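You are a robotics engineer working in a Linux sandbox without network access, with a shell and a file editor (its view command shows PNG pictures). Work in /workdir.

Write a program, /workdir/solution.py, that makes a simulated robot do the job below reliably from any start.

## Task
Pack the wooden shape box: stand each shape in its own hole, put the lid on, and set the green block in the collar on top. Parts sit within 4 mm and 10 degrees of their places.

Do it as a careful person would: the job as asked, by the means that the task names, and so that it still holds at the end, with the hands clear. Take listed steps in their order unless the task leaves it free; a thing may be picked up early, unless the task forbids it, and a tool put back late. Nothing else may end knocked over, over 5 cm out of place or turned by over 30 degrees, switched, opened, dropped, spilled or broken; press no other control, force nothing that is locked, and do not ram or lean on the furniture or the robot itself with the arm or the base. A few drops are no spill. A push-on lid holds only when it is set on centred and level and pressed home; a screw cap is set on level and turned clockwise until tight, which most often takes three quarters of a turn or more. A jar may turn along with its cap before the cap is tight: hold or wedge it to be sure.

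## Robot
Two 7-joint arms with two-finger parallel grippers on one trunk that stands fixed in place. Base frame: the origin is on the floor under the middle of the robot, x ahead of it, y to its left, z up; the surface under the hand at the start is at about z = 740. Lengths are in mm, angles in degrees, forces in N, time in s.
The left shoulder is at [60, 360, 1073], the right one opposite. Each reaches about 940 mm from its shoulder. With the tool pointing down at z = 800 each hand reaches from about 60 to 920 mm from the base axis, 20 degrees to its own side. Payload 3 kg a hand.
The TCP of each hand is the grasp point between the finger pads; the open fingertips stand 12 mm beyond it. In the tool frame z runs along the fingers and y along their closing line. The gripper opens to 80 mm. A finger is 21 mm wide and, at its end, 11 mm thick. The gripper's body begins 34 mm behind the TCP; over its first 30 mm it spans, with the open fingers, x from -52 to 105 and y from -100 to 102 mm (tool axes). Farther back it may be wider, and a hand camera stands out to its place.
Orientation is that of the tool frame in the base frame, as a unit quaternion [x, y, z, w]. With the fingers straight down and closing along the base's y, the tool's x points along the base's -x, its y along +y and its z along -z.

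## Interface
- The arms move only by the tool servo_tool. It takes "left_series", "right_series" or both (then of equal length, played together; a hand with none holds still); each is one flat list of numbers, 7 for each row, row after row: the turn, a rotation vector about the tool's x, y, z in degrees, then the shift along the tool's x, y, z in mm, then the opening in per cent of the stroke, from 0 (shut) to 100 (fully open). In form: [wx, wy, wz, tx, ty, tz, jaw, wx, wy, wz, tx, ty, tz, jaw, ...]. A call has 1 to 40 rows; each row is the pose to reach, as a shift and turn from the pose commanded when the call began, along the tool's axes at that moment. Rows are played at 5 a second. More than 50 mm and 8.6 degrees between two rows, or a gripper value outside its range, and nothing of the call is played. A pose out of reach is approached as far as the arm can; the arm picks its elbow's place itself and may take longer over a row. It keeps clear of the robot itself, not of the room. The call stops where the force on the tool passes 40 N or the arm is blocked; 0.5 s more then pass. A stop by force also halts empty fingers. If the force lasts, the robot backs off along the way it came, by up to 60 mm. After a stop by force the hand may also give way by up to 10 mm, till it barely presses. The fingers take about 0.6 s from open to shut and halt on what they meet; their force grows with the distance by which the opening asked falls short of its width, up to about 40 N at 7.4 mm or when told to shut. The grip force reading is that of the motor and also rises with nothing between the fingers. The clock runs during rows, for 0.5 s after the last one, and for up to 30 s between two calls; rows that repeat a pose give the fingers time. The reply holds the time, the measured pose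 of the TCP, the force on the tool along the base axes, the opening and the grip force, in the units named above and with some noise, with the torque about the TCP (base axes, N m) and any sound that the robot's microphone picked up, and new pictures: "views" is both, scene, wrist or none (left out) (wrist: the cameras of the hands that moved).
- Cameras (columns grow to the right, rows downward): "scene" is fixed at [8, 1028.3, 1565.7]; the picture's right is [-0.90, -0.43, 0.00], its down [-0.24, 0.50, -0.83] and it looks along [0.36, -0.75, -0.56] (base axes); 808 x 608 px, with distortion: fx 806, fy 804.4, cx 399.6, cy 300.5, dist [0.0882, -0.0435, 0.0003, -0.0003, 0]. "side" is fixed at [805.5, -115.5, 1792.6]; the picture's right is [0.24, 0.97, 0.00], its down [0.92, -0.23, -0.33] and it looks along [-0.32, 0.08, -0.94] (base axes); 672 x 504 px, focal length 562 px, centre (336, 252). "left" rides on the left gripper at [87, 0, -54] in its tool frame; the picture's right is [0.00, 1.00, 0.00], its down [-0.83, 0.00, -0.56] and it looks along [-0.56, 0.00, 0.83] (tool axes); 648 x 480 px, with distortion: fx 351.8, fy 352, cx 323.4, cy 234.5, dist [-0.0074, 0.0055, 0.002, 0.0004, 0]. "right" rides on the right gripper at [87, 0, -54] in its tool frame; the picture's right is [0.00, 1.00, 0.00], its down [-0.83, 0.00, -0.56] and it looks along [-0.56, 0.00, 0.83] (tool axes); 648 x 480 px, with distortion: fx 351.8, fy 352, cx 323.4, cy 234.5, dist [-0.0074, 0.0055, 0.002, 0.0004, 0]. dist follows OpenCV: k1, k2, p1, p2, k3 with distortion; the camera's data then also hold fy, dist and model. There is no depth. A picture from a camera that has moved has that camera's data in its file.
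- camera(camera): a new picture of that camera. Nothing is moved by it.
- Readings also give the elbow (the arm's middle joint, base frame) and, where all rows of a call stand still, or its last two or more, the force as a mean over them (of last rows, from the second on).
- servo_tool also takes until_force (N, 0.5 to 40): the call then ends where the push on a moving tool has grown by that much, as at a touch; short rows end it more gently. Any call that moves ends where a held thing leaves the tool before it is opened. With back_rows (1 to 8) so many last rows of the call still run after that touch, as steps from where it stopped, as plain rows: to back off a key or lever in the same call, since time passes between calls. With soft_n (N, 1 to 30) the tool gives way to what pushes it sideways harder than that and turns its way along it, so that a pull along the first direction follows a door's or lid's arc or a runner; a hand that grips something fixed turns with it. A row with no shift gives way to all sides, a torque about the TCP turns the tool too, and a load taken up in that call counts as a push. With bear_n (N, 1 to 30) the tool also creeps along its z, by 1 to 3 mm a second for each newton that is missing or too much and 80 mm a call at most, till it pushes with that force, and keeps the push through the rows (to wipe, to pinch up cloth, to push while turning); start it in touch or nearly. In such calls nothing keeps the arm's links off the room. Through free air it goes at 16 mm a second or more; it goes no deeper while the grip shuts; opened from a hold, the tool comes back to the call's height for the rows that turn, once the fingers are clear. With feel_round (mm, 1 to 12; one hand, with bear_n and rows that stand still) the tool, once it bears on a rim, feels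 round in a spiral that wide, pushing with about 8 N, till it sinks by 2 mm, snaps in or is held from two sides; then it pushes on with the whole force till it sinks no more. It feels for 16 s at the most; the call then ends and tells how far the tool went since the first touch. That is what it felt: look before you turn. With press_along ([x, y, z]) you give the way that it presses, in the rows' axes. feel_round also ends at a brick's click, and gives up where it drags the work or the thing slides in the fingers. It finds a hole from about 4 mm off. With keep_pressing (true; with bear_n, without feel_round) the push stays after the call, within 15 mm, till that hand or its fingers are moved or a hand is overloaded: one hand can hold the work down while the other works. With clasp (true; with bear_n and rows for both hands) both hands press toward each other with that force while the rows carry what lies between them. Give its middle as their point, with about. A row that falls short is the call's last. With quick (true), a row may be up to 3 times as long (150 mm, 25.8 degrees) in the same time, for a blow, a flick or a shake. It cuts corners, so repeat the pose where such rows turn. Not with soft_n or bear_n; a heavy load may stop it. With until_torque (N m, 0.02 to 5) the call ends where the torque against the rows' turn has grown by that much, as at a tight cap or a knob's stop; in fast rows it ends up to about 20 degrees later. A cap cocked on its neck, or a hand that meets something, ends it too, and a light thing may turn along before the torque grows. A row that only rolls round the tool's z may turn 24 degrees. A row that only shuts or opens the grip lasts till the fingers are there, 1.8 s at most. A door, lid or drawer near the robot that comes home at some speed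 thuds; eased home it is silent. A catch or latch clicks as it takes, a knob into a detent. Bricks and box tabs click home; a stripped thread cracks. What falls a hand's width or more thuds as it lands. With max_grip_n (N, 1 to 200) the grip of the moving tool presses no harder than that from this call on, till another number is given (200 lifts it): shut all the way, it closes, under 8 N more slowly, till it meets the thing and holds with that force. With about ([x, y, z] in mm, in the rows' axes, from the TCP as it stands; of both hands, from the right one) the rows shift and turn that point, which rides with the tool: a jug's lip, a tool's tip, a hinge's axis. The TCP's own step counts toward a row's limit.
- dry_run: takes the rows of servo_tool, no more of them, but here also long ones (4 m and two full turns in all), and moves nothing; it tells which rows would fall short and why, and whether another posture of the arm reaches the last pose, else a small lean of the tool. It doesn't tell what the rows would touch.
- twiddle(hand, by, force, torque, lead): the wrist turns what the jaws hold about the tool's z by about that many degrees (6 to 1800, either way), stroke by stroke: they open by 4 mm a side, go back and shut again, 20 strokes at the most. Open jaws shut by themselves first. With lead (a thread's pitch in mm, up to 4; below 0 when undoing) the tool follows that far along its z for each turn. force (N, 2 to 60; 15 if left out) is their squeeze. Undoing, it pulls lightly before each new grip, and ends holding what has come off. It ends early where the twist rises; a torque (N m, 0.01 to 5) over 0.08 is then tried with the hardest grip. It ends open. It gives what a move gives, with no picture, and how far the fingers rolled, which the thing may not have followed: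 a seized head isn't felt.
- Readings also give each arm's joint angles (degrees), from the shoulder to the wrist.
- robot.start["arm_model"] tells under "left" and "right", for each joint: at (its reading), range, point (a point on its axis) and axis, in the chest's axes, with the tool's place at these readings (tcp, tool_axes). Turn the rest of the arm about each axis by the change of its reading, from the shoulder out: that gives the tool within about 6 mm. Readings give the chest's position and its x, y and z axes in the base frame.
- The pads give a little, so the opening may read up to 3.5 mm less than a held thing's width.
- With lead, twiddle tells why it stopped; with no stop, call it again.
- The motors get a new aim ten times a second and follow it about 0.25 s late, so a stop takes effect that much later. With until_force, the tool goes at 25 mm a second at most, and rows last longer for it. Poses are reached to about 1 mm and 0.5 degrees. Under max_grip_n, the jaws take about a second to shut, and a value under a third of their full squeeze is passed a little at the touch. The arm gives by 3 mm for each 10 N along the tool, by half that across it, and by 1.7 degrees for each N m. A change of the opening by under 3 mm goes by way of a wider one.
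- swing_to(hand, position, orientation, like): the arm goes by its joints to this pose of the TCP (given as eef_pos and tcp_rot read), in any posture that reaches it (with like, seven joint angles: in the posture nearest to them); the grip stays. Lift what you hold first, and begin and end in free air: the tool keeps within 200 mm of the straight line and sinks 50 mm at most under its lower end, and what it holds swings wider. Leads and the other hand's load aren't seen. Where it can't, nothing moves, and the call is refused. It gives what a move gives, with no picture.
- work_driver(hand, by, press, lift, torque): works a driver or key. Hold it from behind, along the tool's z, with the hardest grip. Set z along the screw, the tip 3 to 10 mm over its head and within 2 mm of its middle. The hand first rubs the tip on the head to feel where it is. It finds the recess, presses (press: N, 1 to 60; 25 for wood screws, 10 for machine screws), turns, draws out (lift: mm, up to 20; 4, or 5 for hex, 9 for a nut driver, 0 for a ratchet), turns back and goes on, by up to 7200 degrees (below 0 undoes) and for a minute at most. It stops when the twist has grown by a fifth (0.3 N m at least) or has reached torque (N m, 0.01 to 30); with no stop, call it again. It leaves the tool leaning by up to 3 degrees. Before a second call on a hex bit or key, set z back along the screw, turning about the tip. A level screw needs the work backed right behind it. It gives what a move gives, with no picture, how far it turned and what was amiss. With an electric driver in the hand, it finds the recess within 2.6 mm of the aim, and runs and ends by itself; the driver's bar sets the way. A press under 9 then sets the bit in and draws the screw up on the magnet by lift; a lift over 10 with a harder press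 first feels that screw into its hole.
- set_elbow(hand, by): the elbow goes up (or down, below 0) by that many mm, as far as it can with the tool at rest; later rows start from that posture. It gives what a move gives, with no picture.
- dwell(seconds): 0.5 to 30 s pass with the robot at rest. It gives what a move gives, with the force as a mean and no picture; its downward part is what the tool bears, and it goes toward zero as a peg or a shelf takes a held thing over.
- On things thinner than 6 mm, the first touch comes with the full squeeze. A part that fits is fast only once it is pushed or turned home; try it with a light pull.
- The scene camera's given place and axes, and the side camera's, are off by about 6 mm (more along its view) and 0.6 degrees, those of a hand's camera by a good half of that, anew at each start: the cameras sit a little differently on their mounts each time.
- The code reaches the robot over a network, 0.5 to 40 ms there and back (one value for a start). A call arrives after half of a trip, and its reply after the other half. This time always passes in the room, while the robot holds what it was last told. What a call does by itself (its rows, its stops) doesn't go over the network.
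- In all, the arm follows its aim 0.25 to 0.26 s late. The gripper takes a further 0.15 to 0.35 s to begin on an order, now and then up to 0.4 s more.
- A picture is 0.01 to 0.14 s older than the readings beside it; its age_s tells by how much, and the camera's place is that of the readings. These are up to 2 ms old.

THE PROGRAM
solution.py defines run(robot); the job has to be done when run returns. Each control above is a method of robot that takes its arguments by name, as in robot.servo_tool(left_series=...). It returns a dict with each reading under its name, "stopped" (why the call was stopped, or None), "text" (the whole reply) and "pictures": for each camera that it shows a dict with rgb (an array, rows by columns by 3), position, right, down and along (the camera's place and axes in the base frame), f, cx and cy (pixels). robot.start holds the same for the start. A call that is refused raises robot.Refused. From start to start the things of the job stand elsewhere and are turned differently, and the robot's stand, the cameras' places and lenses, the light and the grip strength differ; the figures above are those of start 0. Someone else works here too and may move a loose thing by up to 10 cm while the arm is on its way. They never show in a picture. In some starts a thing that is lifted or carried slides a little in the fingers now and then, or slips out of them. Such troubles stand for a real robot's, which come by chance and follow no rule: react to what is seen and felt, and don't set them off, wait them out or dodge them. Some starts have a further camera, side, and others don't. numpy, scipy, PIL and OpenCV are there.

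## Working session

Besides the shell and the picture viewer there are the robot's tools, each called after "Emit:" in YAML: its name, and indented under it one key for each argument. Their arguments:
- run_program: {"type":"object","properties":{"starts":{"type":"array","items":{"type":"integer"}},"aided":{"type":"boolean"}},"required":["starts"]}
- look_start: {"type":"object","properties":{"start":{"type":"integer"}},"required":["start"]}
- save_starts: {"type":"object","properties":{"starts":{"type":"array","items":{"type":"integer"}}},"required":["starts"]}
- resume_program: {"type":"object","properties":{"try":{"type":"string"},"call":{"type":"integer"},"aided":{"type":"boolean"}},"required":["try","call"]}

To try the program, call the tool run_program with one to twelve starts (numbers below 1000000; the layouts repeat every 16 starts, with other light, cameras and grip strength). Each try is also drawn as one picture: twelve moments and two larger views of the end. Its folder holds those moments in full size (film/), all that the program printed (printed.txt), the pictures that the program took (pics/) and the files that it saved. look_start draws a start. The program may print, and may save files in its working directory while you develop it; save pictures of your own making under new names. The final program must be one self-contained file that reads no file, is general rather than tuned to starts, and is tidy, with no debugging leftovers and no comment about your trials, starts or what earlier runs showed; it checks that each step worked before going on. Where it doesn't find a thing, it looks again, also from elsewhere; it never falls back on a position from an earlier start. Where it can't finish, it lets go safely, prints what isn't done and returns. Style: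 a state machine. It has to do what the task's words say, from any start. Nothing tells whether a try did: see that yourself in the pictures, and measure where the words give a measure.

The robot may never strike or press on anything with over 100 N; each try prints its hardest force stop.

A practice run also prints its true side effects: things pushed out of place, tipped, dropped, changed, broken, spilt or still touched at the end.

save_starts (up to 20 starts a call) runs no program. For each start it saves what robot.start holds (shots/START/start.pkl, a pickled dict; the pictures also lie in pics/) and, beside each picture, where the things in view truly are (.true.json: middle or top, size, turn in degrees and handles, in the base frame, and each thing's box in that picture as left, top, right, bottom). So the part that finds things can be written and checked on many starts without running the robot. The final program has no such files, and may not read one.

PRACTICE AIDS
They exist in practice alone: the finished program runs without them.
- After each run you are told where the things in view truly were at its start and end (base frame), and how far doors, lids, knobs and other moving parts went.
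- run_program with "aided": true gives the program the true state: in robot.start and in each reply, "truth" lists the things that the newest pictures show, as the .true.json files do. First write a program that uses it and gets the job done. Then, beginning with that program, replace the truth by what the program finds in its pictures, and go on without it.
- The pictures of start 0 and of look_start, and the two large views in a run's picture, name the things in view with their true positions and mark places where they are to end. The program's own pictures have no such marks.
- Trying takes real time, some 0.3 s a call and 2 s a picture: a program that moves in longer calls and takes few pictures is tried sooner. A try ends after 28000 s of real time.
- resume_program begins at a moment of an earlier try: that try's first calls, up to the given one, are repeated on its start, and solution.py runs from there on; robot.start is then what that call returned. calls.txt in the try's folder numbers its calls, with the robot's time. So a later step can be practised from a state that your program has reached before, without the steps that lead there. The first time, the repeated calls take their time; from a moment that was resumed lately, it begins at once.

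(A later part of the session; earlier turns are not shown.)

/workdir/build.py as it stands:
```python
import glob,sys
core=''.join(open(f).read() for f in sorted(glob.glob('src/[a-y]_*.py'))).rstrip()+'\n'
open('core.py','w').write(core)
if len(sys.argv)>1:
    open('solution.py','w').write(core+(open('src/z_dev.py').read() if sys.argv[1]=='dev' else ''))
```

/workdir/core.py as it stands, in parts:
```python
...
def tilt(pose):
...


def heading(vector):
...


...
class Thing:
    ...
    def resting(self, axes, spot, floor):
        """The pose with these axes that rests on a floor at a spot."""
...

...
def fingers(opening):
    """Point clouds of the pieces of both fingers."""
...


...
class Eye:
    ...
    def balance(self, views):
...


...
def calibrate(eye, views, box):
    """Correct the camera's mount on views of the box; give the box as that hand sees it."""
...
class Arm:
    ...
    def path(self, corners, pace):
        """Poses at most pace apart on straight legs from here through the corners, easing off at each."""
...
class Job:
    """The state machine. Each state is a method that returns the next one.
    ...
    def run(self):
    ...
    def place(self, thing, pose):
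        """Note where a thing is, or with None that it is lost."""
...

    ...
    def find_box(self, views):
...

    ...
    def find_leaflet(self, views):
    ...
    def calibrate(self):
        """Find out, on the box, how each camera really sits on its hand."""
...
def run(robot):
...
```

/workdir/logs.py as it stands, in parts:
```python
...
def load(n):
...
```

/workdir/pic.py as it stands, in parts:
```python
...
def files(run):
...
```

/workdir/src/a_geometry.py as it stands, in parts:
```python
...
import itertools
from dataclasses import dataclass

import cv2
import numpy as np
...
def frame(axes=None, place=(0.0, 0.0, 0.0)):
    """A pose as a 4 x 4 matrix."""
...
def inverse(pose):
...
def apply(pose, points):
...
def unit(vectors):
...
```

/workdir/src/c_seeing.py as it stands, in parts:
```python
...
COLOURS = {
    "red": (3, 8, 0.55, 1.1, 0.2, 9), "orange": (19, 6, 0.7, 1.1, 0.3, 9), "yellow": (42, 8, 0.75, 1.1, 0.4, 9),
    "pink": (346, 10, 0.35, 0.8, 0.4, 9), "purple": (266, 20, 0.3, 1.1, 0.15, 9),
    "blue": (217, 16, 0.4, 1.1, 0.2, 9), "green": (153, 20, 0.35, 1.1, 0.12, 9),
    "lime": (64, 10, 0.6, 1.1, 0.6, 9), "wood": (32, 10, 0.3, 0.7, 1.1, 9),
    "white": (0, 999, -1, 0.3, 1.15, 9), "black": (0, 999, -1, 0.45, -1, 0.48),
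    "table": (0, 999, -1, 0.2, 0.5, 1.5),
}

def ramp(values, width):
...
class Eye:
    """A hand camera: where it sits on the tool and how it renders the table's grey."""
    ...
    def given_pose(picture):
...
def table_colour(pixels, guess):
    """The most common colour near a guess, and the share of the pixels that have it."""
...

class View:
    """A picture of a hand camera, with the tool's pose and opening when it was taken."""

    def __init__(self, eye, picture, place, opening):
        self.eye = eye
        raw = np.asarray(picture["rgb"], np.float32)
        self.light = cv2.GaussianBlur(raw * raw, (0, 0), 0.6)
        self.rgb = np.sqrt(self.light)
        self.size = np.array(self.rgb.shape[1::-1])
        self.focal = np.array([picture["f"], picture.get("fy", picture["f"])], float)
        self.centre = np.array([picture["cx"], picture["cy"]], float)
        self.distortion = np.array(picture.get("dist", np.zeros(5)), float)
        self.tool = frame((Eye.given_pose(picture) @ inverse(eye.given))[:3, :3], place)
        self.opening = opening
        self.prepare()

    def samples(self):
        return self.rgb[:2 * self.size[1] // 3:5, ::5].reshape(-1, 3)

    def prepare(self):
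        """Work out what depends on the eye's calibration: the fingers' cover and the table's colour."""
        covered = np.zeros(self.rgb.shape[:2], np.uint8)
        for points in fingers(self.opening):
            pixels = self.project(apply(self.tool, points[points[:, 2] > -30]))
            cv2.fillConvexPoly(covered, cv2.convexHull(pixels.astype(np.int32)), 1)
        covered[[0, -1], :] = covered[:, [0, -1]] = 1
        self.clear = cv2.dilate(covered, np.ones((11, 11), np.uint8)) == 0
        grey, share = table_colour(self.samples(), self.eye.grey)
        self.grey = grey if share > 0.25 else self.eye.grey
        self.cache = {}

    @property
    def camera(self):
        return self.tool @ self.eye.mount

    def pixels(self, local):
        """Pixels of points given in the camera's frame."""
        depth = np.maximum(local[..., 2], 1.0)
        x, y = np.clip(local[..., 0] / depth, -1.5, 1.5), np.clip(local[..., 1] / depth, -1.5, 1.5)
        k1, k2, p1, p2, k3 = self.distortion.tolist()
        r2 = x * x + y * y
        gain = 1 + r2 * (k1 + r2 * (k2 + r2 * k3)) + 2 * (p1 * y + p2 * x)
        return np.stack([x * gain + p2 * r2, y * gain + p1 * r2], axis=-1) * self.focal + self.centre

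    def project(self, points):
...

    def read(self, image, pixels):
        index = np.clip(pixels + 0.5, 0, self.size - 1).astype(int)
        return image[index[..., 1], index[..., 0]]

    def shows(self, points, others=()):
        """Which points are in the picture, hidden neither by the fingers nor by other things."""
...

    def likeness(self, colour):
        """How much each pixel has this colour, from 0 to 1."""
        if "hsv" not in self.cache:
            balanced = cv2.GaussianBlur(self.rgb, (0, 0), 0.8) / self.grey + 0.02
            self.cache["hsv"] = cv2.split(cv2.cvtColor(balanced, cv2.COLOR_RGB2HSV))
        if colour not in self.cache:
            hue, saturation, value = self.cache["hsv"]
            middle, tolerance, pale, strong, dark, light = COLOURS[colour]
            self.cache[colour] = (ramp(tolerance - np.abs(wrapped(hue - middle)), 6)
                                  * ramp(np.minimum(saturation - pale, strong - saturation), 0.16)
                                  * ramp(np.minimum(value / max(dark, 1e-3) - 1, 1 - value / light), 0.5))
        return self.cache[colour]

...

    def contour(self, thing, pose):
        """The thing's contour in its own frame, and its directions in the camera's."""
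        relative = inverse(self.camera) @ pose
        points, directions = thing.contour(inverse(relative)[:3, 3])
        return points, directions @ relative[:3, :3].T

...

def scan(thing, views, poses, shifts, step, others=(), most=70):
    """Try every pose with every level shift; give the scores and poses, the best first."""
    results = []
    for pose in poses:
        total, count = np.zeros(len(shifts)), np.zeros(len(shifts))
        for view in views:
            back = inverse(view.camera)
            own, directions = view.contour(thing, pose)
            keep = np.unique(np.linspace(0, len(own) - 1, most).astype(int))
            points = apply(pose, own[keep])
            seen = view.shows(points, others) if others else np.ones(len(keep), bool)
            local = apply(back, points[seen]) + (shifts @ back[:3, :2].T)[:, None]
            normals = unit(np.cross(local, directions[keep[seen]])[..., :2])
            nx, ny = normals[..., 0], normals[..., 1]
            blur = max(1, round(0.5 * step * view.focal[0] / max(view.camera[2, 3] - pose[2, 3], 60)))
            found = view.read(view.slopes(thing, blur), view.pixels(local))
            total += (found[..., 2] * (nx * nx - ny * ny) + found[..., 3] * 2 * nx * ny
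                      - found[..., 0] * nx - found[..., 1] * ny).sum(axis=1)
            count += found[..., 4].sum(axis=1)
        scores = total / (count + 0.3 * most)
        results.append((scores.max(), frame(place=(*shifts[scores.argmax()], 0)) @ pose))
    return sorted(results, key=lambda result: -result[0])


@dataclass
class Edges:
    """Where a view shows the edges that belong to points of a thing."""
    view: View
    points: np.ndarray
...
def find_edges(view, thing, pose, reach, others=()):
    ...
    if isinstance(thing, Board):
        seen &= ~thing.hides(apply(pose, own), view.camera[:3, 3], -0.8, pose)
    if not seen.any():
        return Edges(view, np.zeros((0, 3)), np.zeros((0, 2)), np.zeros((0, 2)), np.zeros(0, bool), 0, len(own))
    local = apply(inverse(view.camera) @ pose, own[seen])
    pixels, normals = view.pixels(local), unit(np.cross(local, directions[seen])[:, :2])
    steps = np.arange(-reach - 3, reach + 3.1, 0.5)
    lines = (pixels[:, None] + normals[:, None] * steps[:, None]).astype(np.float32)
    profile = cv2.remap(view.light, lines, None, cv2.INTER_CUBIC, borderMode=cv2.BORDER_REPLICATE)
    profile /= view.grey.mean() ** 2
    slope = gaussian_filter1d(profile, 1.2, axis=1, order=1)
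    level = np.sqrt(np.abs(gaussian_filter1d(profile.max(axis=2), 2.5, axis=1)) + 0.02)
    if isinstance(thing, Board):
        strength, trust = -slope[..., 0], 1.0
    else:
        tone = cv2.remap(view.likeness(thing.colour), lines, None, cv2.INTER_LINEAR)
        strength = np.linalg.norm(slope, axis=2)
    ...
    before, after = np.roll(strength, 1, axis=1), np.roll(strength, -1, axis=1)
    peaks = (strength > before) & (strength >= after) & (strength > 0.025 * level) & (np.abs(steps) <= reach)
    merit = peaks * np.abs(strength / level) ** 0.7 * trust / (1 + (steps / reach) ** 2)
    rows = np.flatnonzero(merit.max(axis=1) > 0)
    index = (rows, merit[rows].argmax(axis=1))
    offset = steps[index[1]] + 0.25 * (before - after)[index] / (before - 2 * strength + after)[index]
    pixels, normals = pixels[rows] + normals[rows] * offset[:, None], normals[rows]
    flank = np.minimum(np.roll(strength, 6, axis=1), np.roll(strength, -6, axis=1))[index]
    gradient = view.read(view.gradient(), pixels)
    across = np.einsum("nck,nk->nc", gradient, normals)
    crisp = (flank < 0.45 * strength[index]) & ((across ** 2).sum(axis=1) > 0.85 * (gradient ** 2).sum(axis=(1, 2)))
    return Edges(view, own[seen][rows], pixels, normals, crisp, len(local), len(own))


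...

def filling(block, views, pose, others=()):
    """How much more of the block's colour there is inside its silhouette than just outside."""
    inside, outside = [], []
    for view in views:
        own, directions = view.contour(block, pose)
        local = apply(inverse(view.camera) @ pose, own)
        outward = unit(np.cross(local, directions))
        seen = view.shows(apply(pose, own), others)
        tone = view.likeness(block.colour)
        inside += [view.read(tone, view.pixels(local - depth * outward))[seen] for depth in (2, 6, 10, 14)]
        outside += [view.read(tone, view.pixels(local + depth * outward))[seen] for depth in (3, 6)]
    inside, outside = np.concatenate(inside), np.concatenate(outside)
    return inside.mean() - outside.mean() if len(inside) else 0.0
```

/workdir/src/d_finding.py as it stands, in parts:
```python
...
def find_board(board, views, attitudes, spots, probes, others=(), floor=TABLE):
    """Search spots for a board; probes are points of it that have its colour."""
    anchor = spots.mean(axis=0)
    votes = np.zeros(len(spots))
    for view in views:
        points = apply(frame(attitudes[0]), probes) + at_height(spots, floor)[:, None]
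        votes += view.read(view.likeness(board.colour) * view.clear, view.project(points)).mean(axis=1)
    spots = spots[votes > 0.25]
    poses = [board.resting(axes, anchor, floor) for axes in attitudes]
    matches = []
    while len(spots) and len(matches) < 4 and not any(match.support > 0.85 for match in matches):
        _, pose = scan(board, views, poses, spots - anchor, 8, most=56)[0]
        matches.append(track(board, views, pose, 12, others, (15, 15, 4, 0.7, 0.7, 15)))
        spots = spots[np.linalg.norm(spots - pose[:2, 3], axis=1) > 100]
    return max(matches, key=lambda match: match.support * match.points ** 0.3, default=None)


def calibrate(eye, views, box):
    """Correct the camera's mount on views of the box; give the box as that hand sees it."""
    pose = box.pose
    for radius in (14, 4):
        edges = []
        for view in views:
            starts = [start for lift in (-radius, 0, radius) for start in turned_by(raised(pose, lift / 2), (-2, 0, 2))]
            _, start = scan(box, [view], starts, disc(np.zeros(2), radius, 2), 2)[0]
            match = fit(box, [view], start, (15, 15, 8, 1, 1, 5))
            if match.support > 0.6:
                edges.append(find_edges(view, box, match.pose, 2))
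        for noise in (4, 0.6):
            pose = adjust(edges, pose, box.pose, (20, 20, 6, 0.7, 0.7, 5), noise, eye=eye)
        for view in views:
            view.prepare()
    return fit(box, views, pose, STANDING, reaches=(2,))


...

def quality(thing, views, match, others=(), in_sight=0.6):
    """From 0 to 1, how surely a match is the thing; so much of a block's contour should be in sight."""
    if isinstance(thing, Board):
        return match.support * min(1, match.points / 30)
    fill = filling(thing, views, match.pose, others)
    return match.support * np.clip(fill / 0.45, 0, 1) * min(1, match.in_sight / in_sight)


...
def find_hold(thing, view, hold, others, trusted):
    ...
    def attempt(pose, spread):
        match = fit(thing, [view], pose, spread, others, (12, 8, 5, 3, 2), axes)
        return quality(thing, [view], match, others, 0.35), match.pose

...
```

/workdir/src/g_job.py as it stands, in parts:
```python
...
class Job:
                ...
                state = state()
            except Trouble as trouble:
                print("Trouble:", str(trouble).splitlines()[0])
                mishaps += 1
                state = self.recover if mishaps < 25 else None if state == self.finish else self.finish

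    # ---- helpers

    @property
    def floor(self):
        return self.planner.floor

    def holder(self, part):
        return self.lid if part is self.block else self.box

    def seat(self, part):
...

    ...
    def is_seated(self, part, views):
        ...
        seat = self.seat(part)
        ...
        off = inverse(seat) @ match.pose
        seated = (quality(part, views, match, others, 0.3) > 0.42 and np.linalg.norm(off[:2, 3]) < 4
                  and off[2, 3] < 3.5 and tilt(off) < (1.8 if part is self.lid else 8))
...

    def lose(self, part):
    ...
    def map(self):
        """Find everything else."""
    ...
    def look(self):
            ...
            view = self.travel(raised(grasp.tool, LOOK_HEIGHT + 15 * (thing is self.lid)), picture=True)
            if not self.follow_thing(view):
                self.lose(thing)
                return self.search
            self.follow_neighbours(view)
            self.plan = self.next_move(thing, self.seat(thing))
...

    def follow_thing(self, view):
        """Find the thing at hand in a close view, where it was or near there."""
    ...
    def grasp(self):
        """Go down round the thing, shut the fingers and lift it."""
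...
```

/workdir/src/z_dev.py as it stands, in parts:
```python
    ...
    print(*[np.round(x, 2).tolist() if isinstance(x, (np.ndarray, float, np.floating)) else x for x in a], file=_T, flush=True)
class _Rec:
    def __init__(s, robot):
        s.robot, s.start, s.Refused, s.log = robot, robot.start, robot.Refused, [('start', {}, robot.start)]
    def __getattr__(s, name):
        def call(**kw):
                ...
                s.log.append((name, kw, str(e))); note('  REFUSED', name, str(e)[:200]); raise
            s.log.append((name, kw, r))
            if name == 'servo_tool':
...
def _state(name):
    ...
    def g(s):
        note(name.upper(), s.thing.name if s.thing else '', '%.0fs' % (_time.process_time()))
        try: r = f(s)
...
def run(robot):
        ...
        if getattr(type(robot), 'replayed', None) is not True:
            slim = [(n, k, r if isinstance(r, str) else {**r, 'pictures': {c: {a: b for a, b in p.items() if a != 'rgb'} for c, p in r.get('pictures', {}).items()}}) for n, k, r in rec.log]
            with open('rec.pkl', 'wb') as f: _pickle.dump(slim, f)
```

View /workdir/v/a.png

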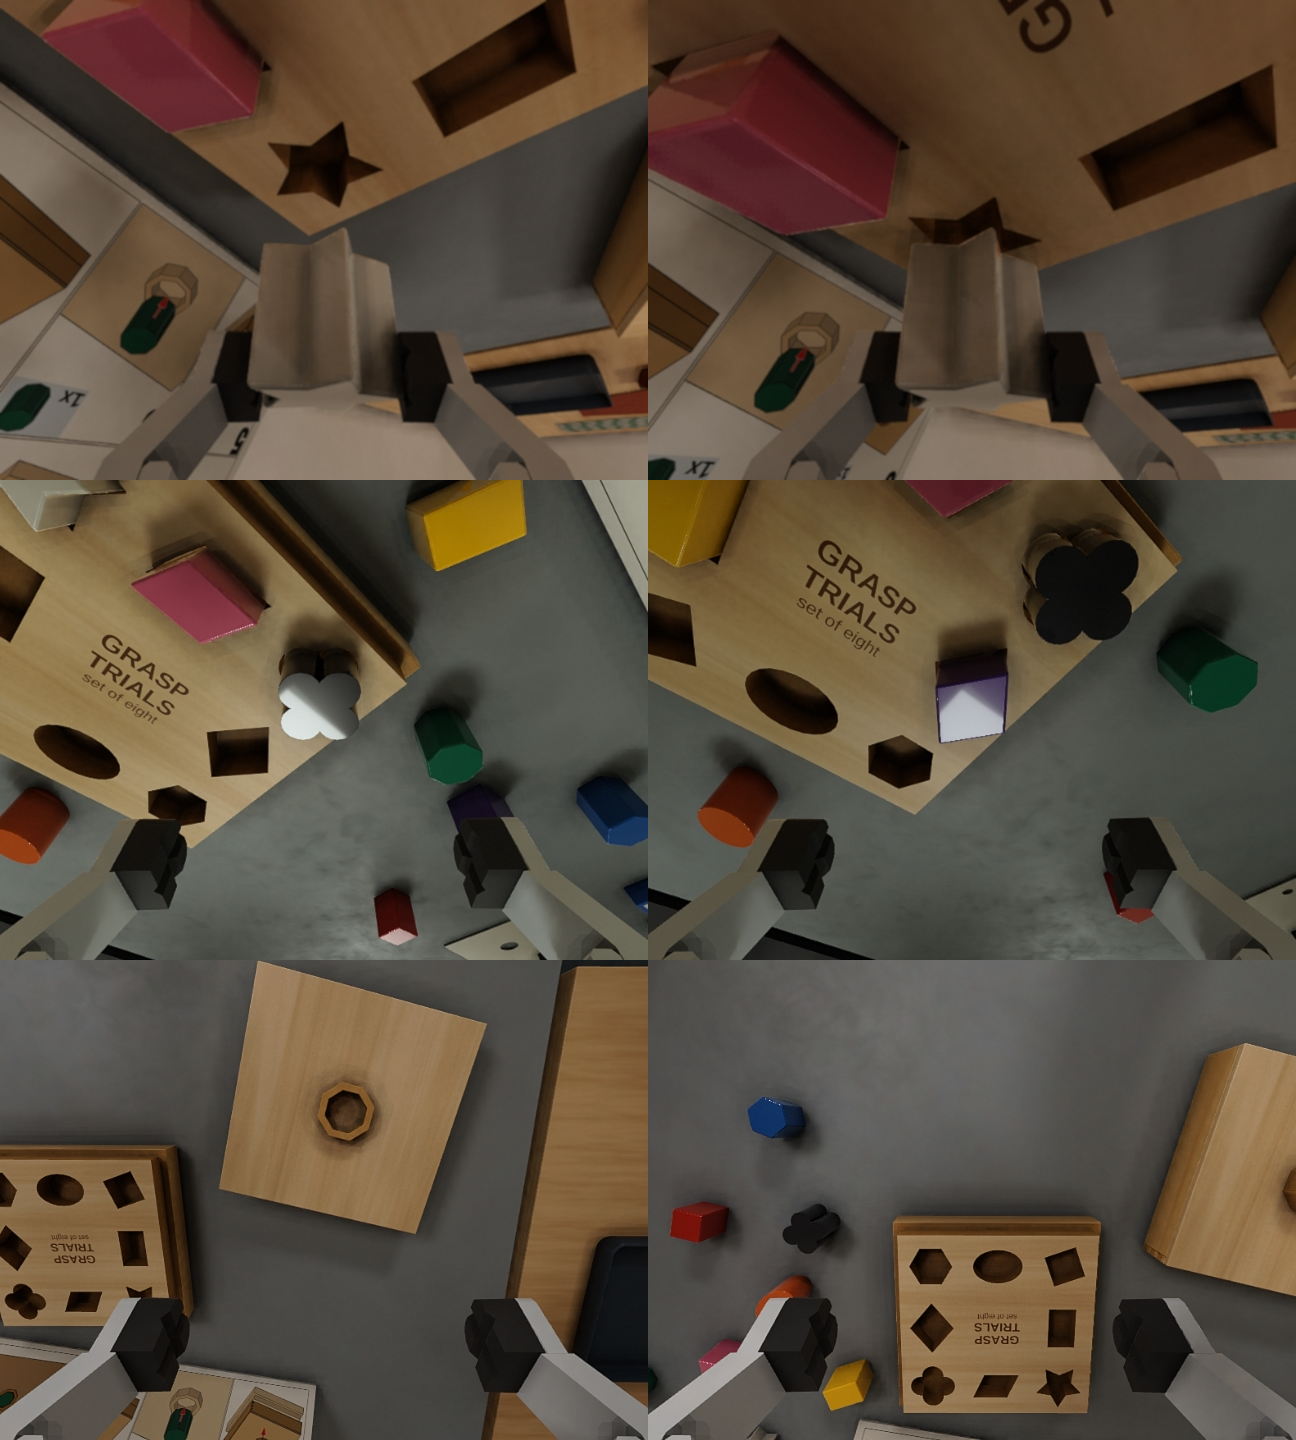

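```bash
cd /workdir; python3 - <<'EOF'
s=open('src/a_geometry.py').read()
s=s.replace("from dataclasses import dataclass\n","from dataclasses import dataclass\nfrom functools import lru_cache\n")
open('src/a_geometry.py','w').write(s)
s=open('src/c_seeing.py').read()
a=s.index('class View:'); b=s.index('    @property\n    def camera')
s=s[:a]+'''class View:
    """A picture of a hand camera, with the tool's pose and opening when it was taken.

    What is worked out from a picture is large, so only the latest few results are kept.
    """

    def __init__(self, eye, picture, place, opening):
        self.eye = eye
        self.raw = np.array(picture["rgb"], np.uint8)
        self.size = np.array(self.raw.shape[1::-1])
        self.focal = np.array([picture["f"], picture.get("fy", picture["f"])], float)
        self.centre = np.array([picture["cx"], picture["cy"]], float)
        self.distortion = np.array(picture.get("dist", np.zeros(5)), float)
        self.tool = frame((Eye.given_pose(picture) @ inverse(eye.given))[:3, :3], place)
        self.opening = opening
        self.prepare()

    def samples(self):
        return cv2.blur(self.raw, (3, 3))[:2 * self.size[1] // 3:5, ::5].reshape(-1, 3).astype(np.float32)

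    def prepare(self):
        """Work out what depends on the eye's calibration: the fingers' cover and the table's colour."""
        covered = np.zeros(self.raw.shape[:2], np.uint8)
        for points in fingers(self.opening):
            pixels = self.project(apply(self.tool, points[points[:, 2] > -30]))
            cv2.fillConvexPoly(covered, cv2.convexHull(pixels.astype(np.int32)), 1)
        covered[[0, -1], :] = covered[:, [0, -1]] = 1
        self.clear = cv2.dilate(covered, np.ones((11, 11), np.uint8)) == 0
        grey, share = table_colour(self.samples(), self.eye.grey)
        self.grey = grey if share > 0.25 else self.eye.grey
        for kept in (View.hsv, View.likeness, View.gradient, View.slopes):
            kept.cache_clear()

'''+s[b:]
a=s.index('    def likeness(self'); b=s.index('    def contour(self, thing, pose)')
s=s[:a]+'''    @lru_cache(5)
    def light(self):
        """The picture in proportion to the light, slightly smoothed."""
        return cv2.GaussianBlur(self.raw.astype(np.float32) ** 2, (0, 0), 0.6)

    @lru_cache(5)
    def hsv(self):
        balanced = cv2.GaussianBlur(np.sqrt(self.light()), (0, 0), 0.8) / self.grey + 0.02
        return cv2.split(cv2.cvtColor(balanced, cv2.COLOR_RGB2HSV))

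    @lru_cache(12)
    def likeness(self, colour):
        """How much each pixel has this colour, from 0 to 1."""
        hue, saturation, value = self.hsv()
        middle, tolerance, pale, strong, dark, light = COLOURS[colour]
        return (ramp(tolerance - 180 + np.abs(np.abs(hue - middle) - 180), 6)
                * ramp(np.minimum(saturation - pale, strong - saturation), 0.16)
                * ramp(np.minimum(value / max(dark, 1e-3) - 1, 1 - value / light), 0.5))

    @lru_cache(5)
    def gradient(self):
        """Per pixel and colour channel, the relative change to the right and the one downward."""
        levels = np.log(np.sqrt(self.light()) / self.grey + 0.3)
        return [cv2.Sobel(levels, -1, *way, scale=1 / 8) for way in ((1, 0), (0, 1))]

    @lru_cache(6)
    def slopes(self, thing, blur):
        """Per pixel, how well an edge of this thing fits: two channels by tone, two by direction alone."""
        gx, gy = self.gradient()
        if isinstance(thing, Block):
            tx, ty = (cv2.Sobel(self.likeness(thing.colour), -1, *way, scale=0.6 / 8) for way in ((1, 0), (0, 1)))
            xx, xy, yy = ((a * b) @ np.ones(3, np.float32) for a, b in ((gx, gx), (gx, gy), (gy, gy)))
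            toned, directed = 0.5 / np.sqrt(tx * tx + ty * ty + 0.003), 0.5 / (xx + yy + 0.003)
            maps = [tx * toned, ty * toned, (xx - yy) * directed, 2 * xy * directed]
        else:
            tx, ty = gx[..., 0], gy[..., 0]
            toned = 1 / np.sqrt(tx * tx + ty * ty + 0.002)
            maps = [tx * toned, ty * toned, 0 * tx, 0 * tx]
        gain = self.clear * np.float32(np.hypot(1, blur / 1.8))
        return cv2.merge([cv2.GaussianBlur(each * self.clear, (0, 0), blur) * gain for each in maps])

'''+s[b:]
a=s.index('def scan('); b=s.index('@dataclass\nclass Edges')
s=s[:a]+'''def scan(thing, views, poses, shifts, step, others=(), most=70):
    """Try every pose with every level shift; give the scores and poses, the best first."""
    totals, counts = np.zeros((2, len(poses), len(shifts)))
    for view in views:
        back = inverse(view.camera)
        moves = (shifts @ back[:3, :2].T).astype(np.float32)[:, None]
        blur = max(1, round(0.5 * step * view.focal[0] / max(view.camera[2, 3] - poses[0][2, 3], 60)))
        for pose, total, count in zip(poses, totals, counts):
            own, directions = view.contour(thing, pose)
            keep = np.unique(np.linspace(0, len(own) - 1, most).astype(int))
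            if others:
                keep = keep[view.shows(apply(pose, own[keep]), others)]
            local = apply(back @ pose, own[keep]).astype(np.float32) + moves
            (x, y, z), (dx, dy, dz) = np.moveaxis(local, -1, 0), directions[keep].astype(np.float32).T
            nx, ny = y * dz - z * dy, z * dx - x * dz
            length = np.sqrt(nx * nx + ny * ny + 1e-9)
            nx, ny = nx / length, ny / length
            index = view.index(view.pixels(local))
            found = np.take(view.slopes(thing, blur).reshape(-1, 4), index, axis=0)
            total += (found[..., 2] * (nx * nx - ny * ny) + found[..., 3] * 2 * nx * ny
                      - found[..., 0] * nx - found[..., 1] * ny).sum(axis=1)
            count += np.take(view.clear, index).sum(axis=1)
    results = [(scores.max(), frame(place=(*shifts[scores.argmax()], 0)) @ pose)
               for pose, scores in zip(poses, totals / (counts + 0.3 * most))]
    return sorted(results, key=lambda result: -result[0])


'''+s[b:]
s=s.replace('''        return np.stack([x * gain + p2 * r2, y * gain + p1 * r2], axis=-1) * self.focal + self.centre
''','''        (fx, fy), (cx, cy) = self.focal.tolist(), self.centre.tolist()
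        return np.stack([(x * gain + p2 * r2) * fx + cx, (y * gain + p1 * r2) * fy + cy], axis=-1)
''')
s=s.replace('''    def read(self, image, pixels):
        index = np.clip(pixels + 0.5, 0, self.size - 1).astype(int)
        return image[index[..., 1], index[..., 0]]
''','''    def index(self, pixels):
        """The numbers of the nearest pixels, counted row after row."""
        columns, rows = (np.clip(pixels[..., k] + 0.5, 0, int(self.size[k]) - 1).astype(int) for k in (0, 1))
        return rows * self.size[0] + columns

    def read(self, image, pixels):
        return np.take(image.reshape(-1, *image.shape[2:]), self.index(pixels), axis=0)
''')
s=s.replace("cv2.remap(view.light, lines","cv2.remap(view.light(), lines")
s=s.replace("gradient = view.read(view.gradient(), pixels)","gradient = np.stack([view.read(way, pixels) for way in view.gradient()], axis=-1)")
s=s.replace('''    "table": (0, 999, -1, 0.2, 0.5, 1.5),
''','''    "table": (0, 999, -1, 0.2, 0.5, 1.5), "glare": (0, 999, -1, 0.45, 1.25, 9),
''')
a=s.index('def filling(')
s=s[:a]+'''def filling(block, views, pose, others=()):
    """How much more of the block's colour there is inside its silhouette than just outside.

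    Glare counts too, as long as some of the colour itself shows.
    """
    inside, outside, glare = [], [], []
    for view in views:
        own, directions = view.contour(block, pose)
        seen = view.shows(apply(pose, own), others)
        local = apply(inverse(view.camera) @ pose, own[seen])
        outward = unit(np.cross(local, directions[seen]))
        within = np.vstack([view.pixels(local - depth * outward) for depth in (2, 6, 10, 14)])
        beyond = np.vstack([view.pixels(local + depth * outward) for depth in (3, 6)])
        inside.append(view.read(view.likeness(block.colour), within))
        outside.append(view.read(view.likeness(block.colour), beyond))
        glare.append(view.read(view.likeness("glare"), within) * (1 - inside[-1]))
    if not sum(map(len, inside)):
        return 0.0
    inside, outside, glare = (np.concatenate(shares).mean() for shares in (inside, outside, glare))
    return inside - outside + (0 if block.colour == "white" else min(glare, 2 * inside))
'''+"\n\n"
open('src/c_seeing.py','w').write(s)

s=open('src/d_finding.py').read()
s=s.replace('''def quality(thing, views, match, others=(), in_sight=0.6):
    """From 0 to 1, how surely a match is the thing; so much of a block's contour should be in sight."""''','''def quality(thing, views, match, others=(), in_sight=0.6, credit=0.0):
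    """From 0 to 1, how surely a match is the thing.

    So much of a block's contour should be in sight. With credit, its colour matters less.
    """''')
s=s.replace("return match.support * np.clip(fill / 0.45, 0, 1) *","return match.support * min(1, credit + max(0, fill) / 0.45) *")
s=s.replace("return quality(thing, [view], match, others, 0.35), match.pose","return quality(thing, [view], match, others, 0.35, 0.7), match.pose")
open('src/d_finding.py','w').write(s)
s=open('src/g_job.py').read()
s=s.replace("quality(part, views, match, others, 0.3) > 0.42","quality(part, views, match, others, 0.3, 0.65) > 0.42")
s=s.replace('''            if not self.follow_thing(view):
                self.lose(thing)
''','''            if not self.follow_thing(view):
                self.planner.failures.append((grasp.arm, grasp.tool))
                self.lose(thing)
''')
open('src/g_job.py','w').write(s)
s=open('src/z_dev.py').read()
s=s.replace("s.log.append((name, kw, r))","s.log.append((name, kw, _slim(r)))").replace("[('start', {}, robot.start)]","[('start', {}, _slim(robot.start))]")
s=s.replace("class _Rec:","def _slim(r): return {**r, 'pictures': {c: {a: b for a, b in p.items() if a != 'rgb'} for c, p in r.get('pictures', {}).items()}}\nclass _Rec:")
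a=s.index("            slim = [")
s=s[:a]+"            with open('rec.pkl', 'wb') as f: _pickle.dump(rec.log, f)\n"
s=s.replace("'%.0fs' % (_time.process_time()))","'%.0fs' % (_time.process_time()), '%dMB' % (__import__('resource').getrusage(0).ru_maxrss // 1024))")
open('src/z_dev.py','w').write(s)
EOF
cat logs.py; cat t9.py; grep -n "rgb\|\.light\|cache" src/*.py t9.py t10.py t7.py | grep -v "^src/c_see"
```

```text
import pickle,glob,numpy as np
np.set_printoptions(precision=2,suppress=True,linewidth=200)
def load(n):
    d=glob.glob(f'runs/00[56]_start{n}')[0]
    log=pickle.load(open(d+'/log.pkl','rb'))
    T={}
    for h,r,t in log:
        for x in r.get('truth',[]): T[x['name']]=x
    return log,T
import core as K
from scipy.spatial.transform import Rotation as Rot
NAMES={'green block':'top block','lid':'shape box lid','box':'shape box','leaflet':'shape set leaflet'}
OFFS={'oval':90,'diamond':90,'clover':45}
def toolof(r,h): return K.frame(Rot.from_quat(r[h+'_tcp_rot']).as_matrix(),r[h+'_eef_pos'])
def views_of(log):
    st=log[0][1]
    eyes={h:K.Eye(toolof(st,h),st['pictures'][h]) for h in('left','right')}
    V=[]
    for h,r,t in log[1:]:
        if h in r['pictures']:
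            v=K.View(eyes[h],r['pictures'][h],r[h+'_eef_pos'],r[h+'_grip_width']);v.tag=t;v.hand=h;V.append(v)
    for h in eyes: eyes[h].balance([v for v in V if v.hand==h and v.tag=='survey'])
    return eyes,V
def truepose(th,T):
    t=T[NAMES.get(th.name,th.name+' shape')];c=np.array(t['centre'],float)
    if th.name in('box','lid'): c[2]=t['foot_top_z'][0]
    if th.name=='leaflet':
        R=K.turn('z',t['yaw']+90);c=c-R[:,0]*95;c[2]=740
        return K.frame(R@K.LEAFLET_STANDING,c)
    if th.name=='star': c=c-K.turn('z',t['yaw'])[:,1]*2.0
    return K.frame(K.turn('z',t['yaw']+OFFS.get(th.name,0)),c)
import cv2
def draw(v,things,scale=1,poses=None):
    im=cv2.resize(np.clip(v.rgb*(110/v.eye.grey.mean()),0,255).astype(np.uint8),None,fx=scale,fy=scale)
    cs,_=cv2.findContours((~v.clear).astype(np.uint8),cv2.RETR_LIST,cv2.CHAIN_APPROX_NONE)
    cv2.drawContours(im,[c*scale for c in cs],-1,(0,0,255),1)
    for i,th in enumerate(things):
        pose=th.pose if poses is None else poses[i]
        if pose is None or not hasattr(th,'contour'): continue
        P,D=th.contour(K.apply(K.inverse(pose),v.camera[:3,3]))
        for u in (v.project(K.apply(pose,P))+.5)*scale-.5:
            cv2.circle(im,(int(u[0]*16),int(u[1]*16)),16,(0,255,255),-1,shift=4)
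    return im

def crop(v,th,pose,r=60,scale=3,edges=None,txt=''):
    im=draw(v,[th],scale,[pose]);c=(v.project(pose[:3,3])*scale).astype(int)
    if edges is not None:
        for u in (edges.pixels+.5)*scale-.5: cv2.circle(im,(int(u[0]*16),int(u[1]*16)),16,(255,0,255),-1,shift=4)
    im=cv2.getRectSubPix(im,(2*r*scale,2*r*scale),(float(c[0]),float(c[1])));cv2.putText(im,txt,(20,20),0,.6,(255,255,0),1);return im

def scene(n):
    cal=pickle.load(open('cal.pkl','rb'))
    log,T=load(n);eyes,V=views_of(log)
    sh,box,lid,blk,leaf,ball=K.make_things();al=sh+[blk]
    for h in eyes: eyes[h].mount=cal[n,h][0]
    for v in V: v.prepare()
    for t in al+[box,lid,leaf]: t.pose=truepose(t,T)
    return T,eyes,V,al,box,lid,leaf
from logs import *
import time,sys
from multiprocessing import Pool
def err(th,p,T):
    if p is None: return 'NONE'
    t=truepose(th,T);d=min(((K.difference(q,t)) for q in th.twins(p)),key=lambda d:d[1]);return '%.1f/%.1f'%d
def one(n):
    log,T=load(n);eyes,V=views_of(log)
    sh,box,lid,blk,leaf,ball=K.make_things()
    S=[v for v in V if v.tag=='survey'];t0=time.time();o=[str(n)]
    m=K.find_board(box,S[:3],box.upright(5),K.grid(np.arange(300,900,8),np.arange(-300,600,8)),K.at_height(K.polygon(4,22),48))
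    box.pose=m.pose;o+=['box',err(box,m.pose,T),'%.2f'%m.support];t1=time.time()
    for h in eyes:
        m=K.calibrate(eyes[h],[v for v in V if v.hand==h and v.tag=='cal'],box);o+=['%.2f'%m.support]
    box.pose=m.pose;t2=time.time()
    sp=K.grid(np.arange(200,950,8),np.arange(-500,800,8));sp=sp[np.linalg.norm(sp-box.pose[:2,3],axis=1)>190]
    m=K.find_board(lid,S,lid.upright(4),sp,K.at_height(K.polygon(8,70),50),[box]);lid.pose=m.pose;o+=['lid',err(lid,m.pose,T),'%.2f'%m.support];t3=time.time()
    sp=K.grid(np.arange(box.pose[0,3]+100,1000,8),np.arange(-300,600,8))
    pr=np.array([[142*s,265*s,z] for s in(.02,.04) for z in np.linspace(-200,200,9)])
    m=K.find_board(leaf,S,[K.turn('z',a)@K.LEAFLET_STANDING for a in sorted(np.arange(-24,25,2.),key=abs)],sp,pr,[box,lid]);leaf.pose=m.pose;o+=['leaf',err(leaf,m.pose,T),'%.2f'%m.support];t4=time.time()
    big=[box,lid,leaf];W=[v for v in V if v.tag in('survey','cal')]
    for b in sh+[blk]:
        spots=K.block_spots(b,S,740,big)
        q,p=K.find_block(b,W,spots,b.upright(7.5),740,big);o+=['|',b.name[:2],str(len(spots)),err(b,p,T),'%.2f'%q]
    return ' '.join(o)+' t %.0f %.0f %.0f %.0f %.0f'%(t1-t0,t2-t1,t3-t2,t4-t3,time.time()-t4)
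if __name__=='__main__':
    cv2.setNumThreads(1)
    with Pool(2) as p:
        for s in p.imap(one,[int(a) for a in sys.argv[1:]] or range(17,33)): print(s)
src/a_geometry.py:9:from functools import lru_cache
src/z_dev.py:9:def _slim(r): return {**r, 'pictures': {c: {a: b for a, b in p.items() if a != 'rgb'} for c, p in r.get('pictures', {}).items()}}
```

Emit:
save_starts:
  starts: [33,34,35,36]

```text
shots/33: start.pkl, pics/000_scene.true.json, pics/000_right.true.json, pics/000_left.true.json, pics/000_side.true.json
shots/34: start.pkl, pics/000_scene.true.json, pics/000_right.true.json, pics/000_left.true.json, pics/000_side.true.json
shots/35: start.pkl, pics/000_scene.true.json, pics/000_right.true.json, pics/000_left.true.json, pics/000_side.true.json
shots/36: start.pkl, pics/000_scene.true.json, pics/000_right.true.json, pics/000_left.true.json, pics/000_side.true.json
```

```bash
cd /workdir; python3 build.py; sed -i 's/np.clip(v.rgb\*/np.clip(v.raw*/' logs.py; cat > offl.py <<'EOF'
import pickle,json,re,sys,time,numpy as np,cv2
from PIL import Image
import core as K, pic
from logs import draw,crop
np.set_printoptions(precision=2,suppress=True,linewidth=200)
def six(p): return None if p is None else np.r_[p[:3,3],K.heading(p[:,0]),K.tilt(p)]
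class R:
    def __init__(s,start): s.start=start
def setup(run):
    n=run.split('start')[-1]
    import os
    if os.path.exists(run+'/rec.pkl'): st=pickle.load(open(run+'/rec.pkl','rb'))[0][2]
    else: st=pickle.load(open(f'shots/{n}/start.pkl','rb'))
    job=K.Job(R(st)); fs=pic.files(run); V={}
    for l in open(run+'/trace.txt'):
        m=re.match(r'\s*#(\d+) (.) \S+ (\[.*?\]) w (\S+)',l)
        if m and int(m.group(1)) in fs:
            f=fs[int(m.group(1))]; p=json.load(open(f[:-4]+'.json')); p['rgb']=np.array(Image.open(f))[...,:3]
            arm=job.arms['left' if m.group(2)=='l' else 'right']
            V[int(m.group(1))]=v=K.View(arm.eye,p,eval(m.group(3)),float(m.group(4))); v.arm=arm
    L=list(V.values())
    for a in job.arms.values(): a.eye.balance([v for v in L[:5] if v.arm is a])
    job.overview=L[:13]
    return job,V
def calib(job,V):
    job.find_box(job.overview[:5]); job.find_leaflet(job.overview[:5]); hs=[]
    for vs in (job.overview[5:9],job.overview[9:13]):
        m=K.calibrate(vs[0].eye,vs,job.box); job.place(job.box,m.pose); hs.append(m.pose[2,3])
    job.planner.floor=np.mean(hs)
    for v in V.values(): v.prepare()
EOF
cat > t16.py <<'EOF'
from offl import *
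import cProfile,pstats,resource
job,V=setup(sys.argv[1])
pr=cProfile.Profile();pr.enable()
t=time.time();calib(job,V);print(time.time()-t,six(job.box.pose))
tr=K.track
def track(th,*a,**k):
    m=tr(th,*a,**k)
    if th is job.lid: print('  lid try',six(a[1]),six(m.pose),m.support,m.points)
    return m
K.track=track
t=time.time();job.map();print(time.time()-t)
pr.disable()
for t in job.planner.things: print(t.name,six(t.pose))
print(resource.getrusage(0).ru_maxrss//1024)
pstats.Stats(pr).sort_stats('tottime').print_stats(12)
EOF
OMP_NUM_THREADS=1 python3 t16.py runs/008_start36
```

```text
15.152320861816406 [595.1  175.34 740.31 -90.01   0.08]
  lid try [472.   756.   739.75   0.     0.  ] [474.53 755.24 739.77   0.12   0.35] 0.6056338028169014 71
  lid try [448.   436.   739.75  76.     0.  ] [445.62 432.46 739.36  76.6    0.35] 0.40934065934065933 364
  lid try [320.   492.   739.75  76.     0.  ] [321.86 490.81 739.3   76.43   0.31] 0.2892561983471074 121
  lid try [600.   748.   739.75  88.     0.  ] [592.04 755.76 739.12  89.69   0.18] 0.2909090909090909 110
31.556478261947632
star [ 769.8  -100.4   759.76   29.11    0.  ]
parallelogram [ 655.46 -117.06  759.77   10.37    0.  ]
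clover [500.13 -10.38 759.74  11.31   0.  ]
rectangle [678.74  15.66 759.76  18.48   0.  ]
diamond [ 400.55 -239.92  759.75   13.13    0.  ]
square [ 492.86 -124.72  759.75   74.84    0.  ]
oval [577.79 -46.25 759.76 125.79   0.  ]
hexagon [391.65 -36.3  759.75   8.26   0.  ]
lid None
green block [ 686.91 -232.52  759.75   24.      0.  ]
box [595.1  175.34 740.31 -90.01   0.08]
leaflet [776.73 224.46 743.42 -10.49  89.9 ]
ball in its dish [ 852.49 -199.4   739.75    0.      0.  ]
405
         2286673 function calls (2286525 primitive calls) in 46.709 seconds

   Ordered by: internal time
   List reduced from 325 to 12 due to restriction <12>

   ncalls  tottime  percall  cumtime  percall filename:lineno(function)
       89   11.746    0.132   37.598    0.422 /workdir/core.py:506(scan)
     8829    4.643    0.001    6.236    0.001 /workdir/core.py:412(pixels)
    10253    2.666    0.000    2.666    0.000 {method 'take' of 'numpy.ndarray' objects}
    69443    2.494    0.000    2.494    0.000 {method 'reduce' of 'numpy.ufunc' objects}
      917    2.338    0.003    2.338    0.003 {GaussianBlur}
    12746    1.996    0.000    6.357    0.000 /workdir/core.py:154(hides)
      165    1.859    0.011    6.713    0.041 /workdir/core.py:474(slopes)
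    12746    1.210    0.000    3.000    0.000 /workdir/core.py:143(flat_distance)
    65373    0.869    0.000    0.869    0.000 {method 'astype' of 'numpy.ndarray' objects}
    20106    0.794    0.000    1.937    0.000 /workdir/core.py:435(<genexpr>)
     6702    0.776    0.000    2.713    0.000 /workdir/core.py:433(index)
```

```bash
cd /workdir; python3 - <<'EOF'
s=open('src/c_seeing.py').read()
s=s.replace('''def scan(thing, views, poses, shifts, step, others=(), most=70):
    """Try every pose with every level shift; give the scores and poses, the best first."""
''','''def rate(thing, views, poses, shifts, step, others=(), most=70):
    """How well the views show the thing, for every pose (rows) with every level shift (columns)."""
''')
s=s.replace('''    results = [(scores.max(), frame(place=(*shifts[scores.argmax()], 0)) @ pose)
               for pose, scores in zip(poses, totals / (counts + 0.3 * most))]
''','''    return totals / (counts + 0.3 * most)


def scan(thing, views, poses, shifts, step, others=(), most=70):
    """Each pose with its best level shift and the score for that, the best first."""
    results = [(scores.max(), frame(place=(*shifts[scores.argmax()], 0)) @ pose)
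               for pose, scores in zip(poses, rate(thing, views, poses, shifts, step, others, most))]
''')
open('src/c_seeing.py','w').write(s)
s=open('src/d_finding.py').read()
a=s.index('    poses = [board.resting(axes, anchor'); b=s.index('def calibrate')
s=s[:a]+'''    if not len(spots):
        return None
    poses = [board.resting(axes, anchor, floor) for axes in attitudes]
    scores = rate(board, views, poses, spots - anchor, 8, most=56)
    matches = []
    while len(matches) < 14 and not any(match.support > 0.8 for match in matches) and scores.max() > 0:
        attitude, index = np.unravel_index(scores.argmax(), scores.shape)
        start = board.resting(attitudes[attitude], spots[index], floor)
        match = track(board, views, start, 10, others, (15, 15, 4, 0.7, 0.7, 15))
        match.support *= min(1, match.in_sight / 0.6)
        matches.append(match)
        scores[:, np.linalg.norm(spots - spots[index], axis=1) < (18 if match.in_sight > 0.6 else 100)] = 0
    return max(matches, key=lambda match: match.support * match.points ** 0.3, default=None)


'''+s[b:]
open('src/d_finding.py','w').write(s)
EOF
python3 build.py; sed -i 's/^pstats.*//' t16.py; OMP_NUM_THREADS=1 python3 t16.py runs/008_start36; OMP_NUM_THREADS=1 python3 t9.py | cut -c1-330
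```

```text
20.489455461502075 [595.1  175.34 740.31 -90.01   0.08]
  lid try [472.   756.   739.75   0.     0.  ] [474.53 755.24 739.77   0.12   0.35] 0.6056338028169014 71
  lid try [448.   436.   739.75  76.     0.  ] [445.62 432.46 739.36  76.6    0.35] 0.40934065934065933 364
  lid try [448.   460.   739.75  76.     0.  ] [452.1  459.47 739.15  76.55   0.29] 1.0 320
36.23146963119507
star [ 769.8  -100.4   759.76   29.11    0.  ]
parallelogram [ 655.46 -117.06  759.77   10.37    0.  ]
clover [500.13 -10.38 759.74  11.31   0.  ]
rectangle [678.74  15.66 759.76  18.48   0.  ]
diamond [ 400.55 -239.92  759.75   13.13    0.  ]
square [ 492.86 -124.72  759.75   74.84    0.  ]
oval [577.79 -46.25 759.76 125.79   0.  ]
hexagon [391.65 -36.3  759.75   8.26   0.  ]
lid [452.1  459.47 739.75  76.55   0.  ]
green block [ 686.91 -232.52  759.75   24.      0.  ]
box [595.1  175.34 740.31 -90.01   0.08]
leaflet [776.73 224.46 743.42 -10.49  89.9 ]
ball in its dish [ 852.49 -199.4   739.75    0.      0.  ]
404
17 box 2.8/0.3 1.00 1.00 1.00 lid 0.6/0.5 1.00 leaf 6.1/1.5 0.63 | st 8 0.7/0.5 0.78 | pa 2 1.4/2.6 0.74 | cl 17 0.3/0.6 0.83 | re 4 0.4/0.4 0.86 | di 2 0.3/1.4 0.58 | sq 2 0.8/0.4 0.82 | ov 4 1.0/0.6 0.90 | he 4 0.9/1.1 0.78 | gr 3 0.4/2.5 0.79 t 6 3 4 8 19
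18 box 7.8/0.2 0.98 1.00 0.99 lid 1.0/1.0 0.81 leaf 4.0/0.6 0.80 | st 12 0.5/0.5 0.85 | pa 2 0.5/0.5 0.80 | cl 19 0.3/0.7 0.59 | re 4 0.4/0.5 0.89 | di 3 0.7/1.0 0.76 | sq 2 0.8/0.7 0.78 | ov 2 0.1/0.9 0.77 | he 3 0.4/0.6 0.83 | gr 1 0.2/3.5 0.79 t 5 3 5 3 22
19 box 2.6/0.2 1.00 1.00 1.00 lid 1.1/0.7 0.85 leaf 4.2/1.4 0.73 | st 9 0.5/0.7 0.50 | pa 1 0.7/1.8 0.56 | cl 18 0.7/0.2 0.88 | re 4 0.7/0.6 0.81 | di 2 0.8/0.6 0.74 | sq 4 0.1/0.1 0.60 | ov 3 0.4/0.3 0.83 | he 5 1.8/1.7 0.62 | gr 2 0.6/1.0 0.59 t 4 3 3 7 21
20 box 13.9/0.4 0.71 1.00 1.00 lid 1.1/1.1 0.90 leaf 4.3/1.8 0.72 | st 14 1.0/0.2 0.72 | pa 1 0.9/0.7 0.82 | cl 15 0.9/0.5 0.62 | re 3 0.4/0.1 0.83 | di 1 0.9/0.2 0.72 | sq 1 1.1/1.1 0.73 | ov 2 0.4/0.4 0.56 | he 4 0.9/1.9 0.54 | gr 1 1.0/5.0 0.68 t 7 3 4 7 15
21 box 4.8/0.5 1.00 1.00 1.00 lid 0.1/0.7 0.83 leaf 4.7/0.8 0.38 | st 10 1.5/0.3 0.83 | pa 2 0.9/0.5 0.82 | cl 18 0.7/2.0 0.61 | re 3 2.0/0.8 0.83 | di 1 0.4/1.5 0.57 | sq 3 1.3/1.5 0.64 | ov 3 2.1/0.3 0.66 | he 2 1.6/4.1 0.65 | gr 1 0.5/0.1 0.59 t 4 2 3 4 13
22 box 5.6/0.2 0.99 1.00 1.00 lid 1.2/0.3 0.99 leaf 4.4/1.3 0.73 | st 6 1.6/0.7 0.58 | pa 1 1.8/1.9 0.78 | cl 17 0.1/0.2 0.81 | re 2 1.0/0.3 0.74 | di 1 1.9/1.1 0.73 | sq 4 1.0/0.7 0.72 | ov 5 1.4/1.6 0.79 | he 2 0.7/1.2 0.71 | gr 2 0.9/6.7 0.70 t 5 3 4 5 11
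23 box 5.4/0.2 1.00 1.00 1.00 lid 0.9/0.6 0.93 leaf 3.5/0.5 0.64 | st 9 0.7/0.1 0.95 | pa 1 1.0/0.7 0.78 | cl 17 0.5/0.7 0.79 | re 4 0.5/0.1 0.81 | di 2 1.6/0.4 0.67 | sq 1 0.9/1.1 0.75 | ov 1 1.1/1.2 0.68 | he 4 1.0/1.0 0.81 | gr 1 0.5/2.6 0.55 t 3 2 3 7 16
24 box 6.7/0.6 0.93 1.00 1.00 lid 0.3/0.4 0.87 leaf 4.1/0.3 0.63 | st 9 0.6/0.7 0.58 | pa 1 0.7/0.1 0.85 | cl 17 0.8/0.4 0.82 | re 2 0.7/0.6 0.72 | di 1 1.0/0.6 0.58 | sq 1 0.7/0.3 0.60 | ov 4 0.4/1.1 0.68 | he 2 1.0/0.7 0.62 | gr 2 0.7/0.9 0.74 t 3 2 3 6 14
25 box 3.4/0.2 0.99 1.00 1.00 lid 1.6/0.5 0.95 leaf 4.7/1.3 0.64 | st 10 0.6/0.3 0.86 | pa 1 0.6/0.2 0.76 | cl 19 0.7/0.6 0.81 | re 4 0.5/0.7 0.95 | di 2 0.8/0.8 0.60 | sq 2 0.4/0.0 0.87 | ov 2 0.9/0.5 0.66 | he 4 1.0/2.6 0.62 | gr 3 0.5/1.4 0.73 t 5 3 4 8 17
26 box 5.7/0.5 0.79 1.00 1.00 lid 1.8/0.6 0.99 leaf 105.6/0.3 0.47 | st 15 2.8/0.1 0.50 | pa 1 1.5/0.9 0.62 | cl 18 2.7/6.1 0.41 | re 3 2.5/3.2 0.47 | di 1 5.0/63.8 0.30 | sq 3 0.9/0.4 0.58 | ov 2 0.7/1.9 0.68 | he 4 2.3/0.3 0.64 | gr 3 2.9/4.1 0.71 t 8 3 4 7 19
27 box 3.6/0.4 0.97 1.00 1.00 lid 0.3/0.4 0.98 leaf 8.3/0.4 0.64 | st 5 0.4/0.4 0.65 | pa 1 0.6/0.8 0.70 | cl 19 0.8/0.1 0.71 | re 3 0.5/0.6 0.87 | di 1 0.5/0.0 0.76 | sq 5 0.5/0.6 0.74 | ov 5 0.6/1.5 0.89 | he 3 0.6/1.3 0.73 | gr 1 0.4/1.1 0.71 t 6 3 5 6 14
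28 box 3.7/0.5 0.97 1.00 1.00 lid 2.0/0.7 0.83 leaf 5.1/1.5 0.77 | st 8 1.0/0.0 0.69 | pa 2 1.2/2.1 0.74 | cl 18 0.3/1.1 0.71 | re 2 0.6/0.7 0.82 | di 2 0.4/0.4 0.70 | sq 4 0.6/1.0 0.66 | ov 5 0.5/2.5 0.70 | he 4 0.1/0.5 0.75 | gr 1 1.4/2.3 0.76 t 7 3 5 6 16
29 box 5.7/0.2 0.99 1.00 1.00 lid 0.9/0.4 0.95 leaf 4.6/1.6 0.80 | st 10 0.2/0.1 0.81 | pa 1 0.9/0.4 0.68 | cl 18 0.4/0.5 0.81 | re 5 0.7/0.4 0.83 | di 2 0.6/0.4 0.66 | sq 2 1.0/0.1 0.67 | ov 1 0.4/0.9 0.73 | he 3 0.5/2.4 0.72 | gr 1 0.5/0.2 0.62 t 3 2 2 2 16
30 box 8.1/0.6 1.00 1.00 1.00 lid 0.5/0.3 0.92 leaf 4.2/1.1 0.67 | st 10 0.5/0.5 0.81 | pa 3 0.2/0.6 0.86 | cl 19 1.0/1.4 0.84 | re 3 0.1/1.2 0.94 | di 1 0.1/0.4 0.72 | sq 1 0.7/0.3 0.79 | ov 2 0.4/1.0 0.85 | he 3 0.3/0.2 0.70 | gr 3 1.4/1.0 0.72 t 4 3 3 7 18
31 box 5.8/0.2 0.89 1.00 1.00 lid 3.4/1.0 0.66 leaf 7.9/0.5 0.42 | st 12 1.0/0.4 0.71 | pa 1 0.8/0.1 0.68 | cl 19 0.8/0.6 0.67 | re 3 0.7/0.5 0.68 | di 3 2.0/1.3 0.78 | sq 2 5.9/7.6 0.62 | ov 3 0.8/0.6 0.80 | he 4 0.6/1.3 0.55 | gr 1 2.1/0.2 0.76 t 3 3 6 5 22
32 box 6.5/0.4 0.97 1.00 1.00 lid 0.6/0.4 0.95 leaf 3.9/0.6 0.63 | st 7 2.8/1.2 0.73 | pa 3 1.0/1.6 0.83 | cl 17 0.8/2.0 0.76 | re 3 1.4/5.7 0.61 | di 2 0.5/0.3 0.62 | sq 3 2.0/2.7 0.59 | ov 4 0.6/4.0 0.67 | he 3 0.6/0.8 0.60 | gr 1 0.8/1.4 0.70 t 6 3 5 6 14
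```

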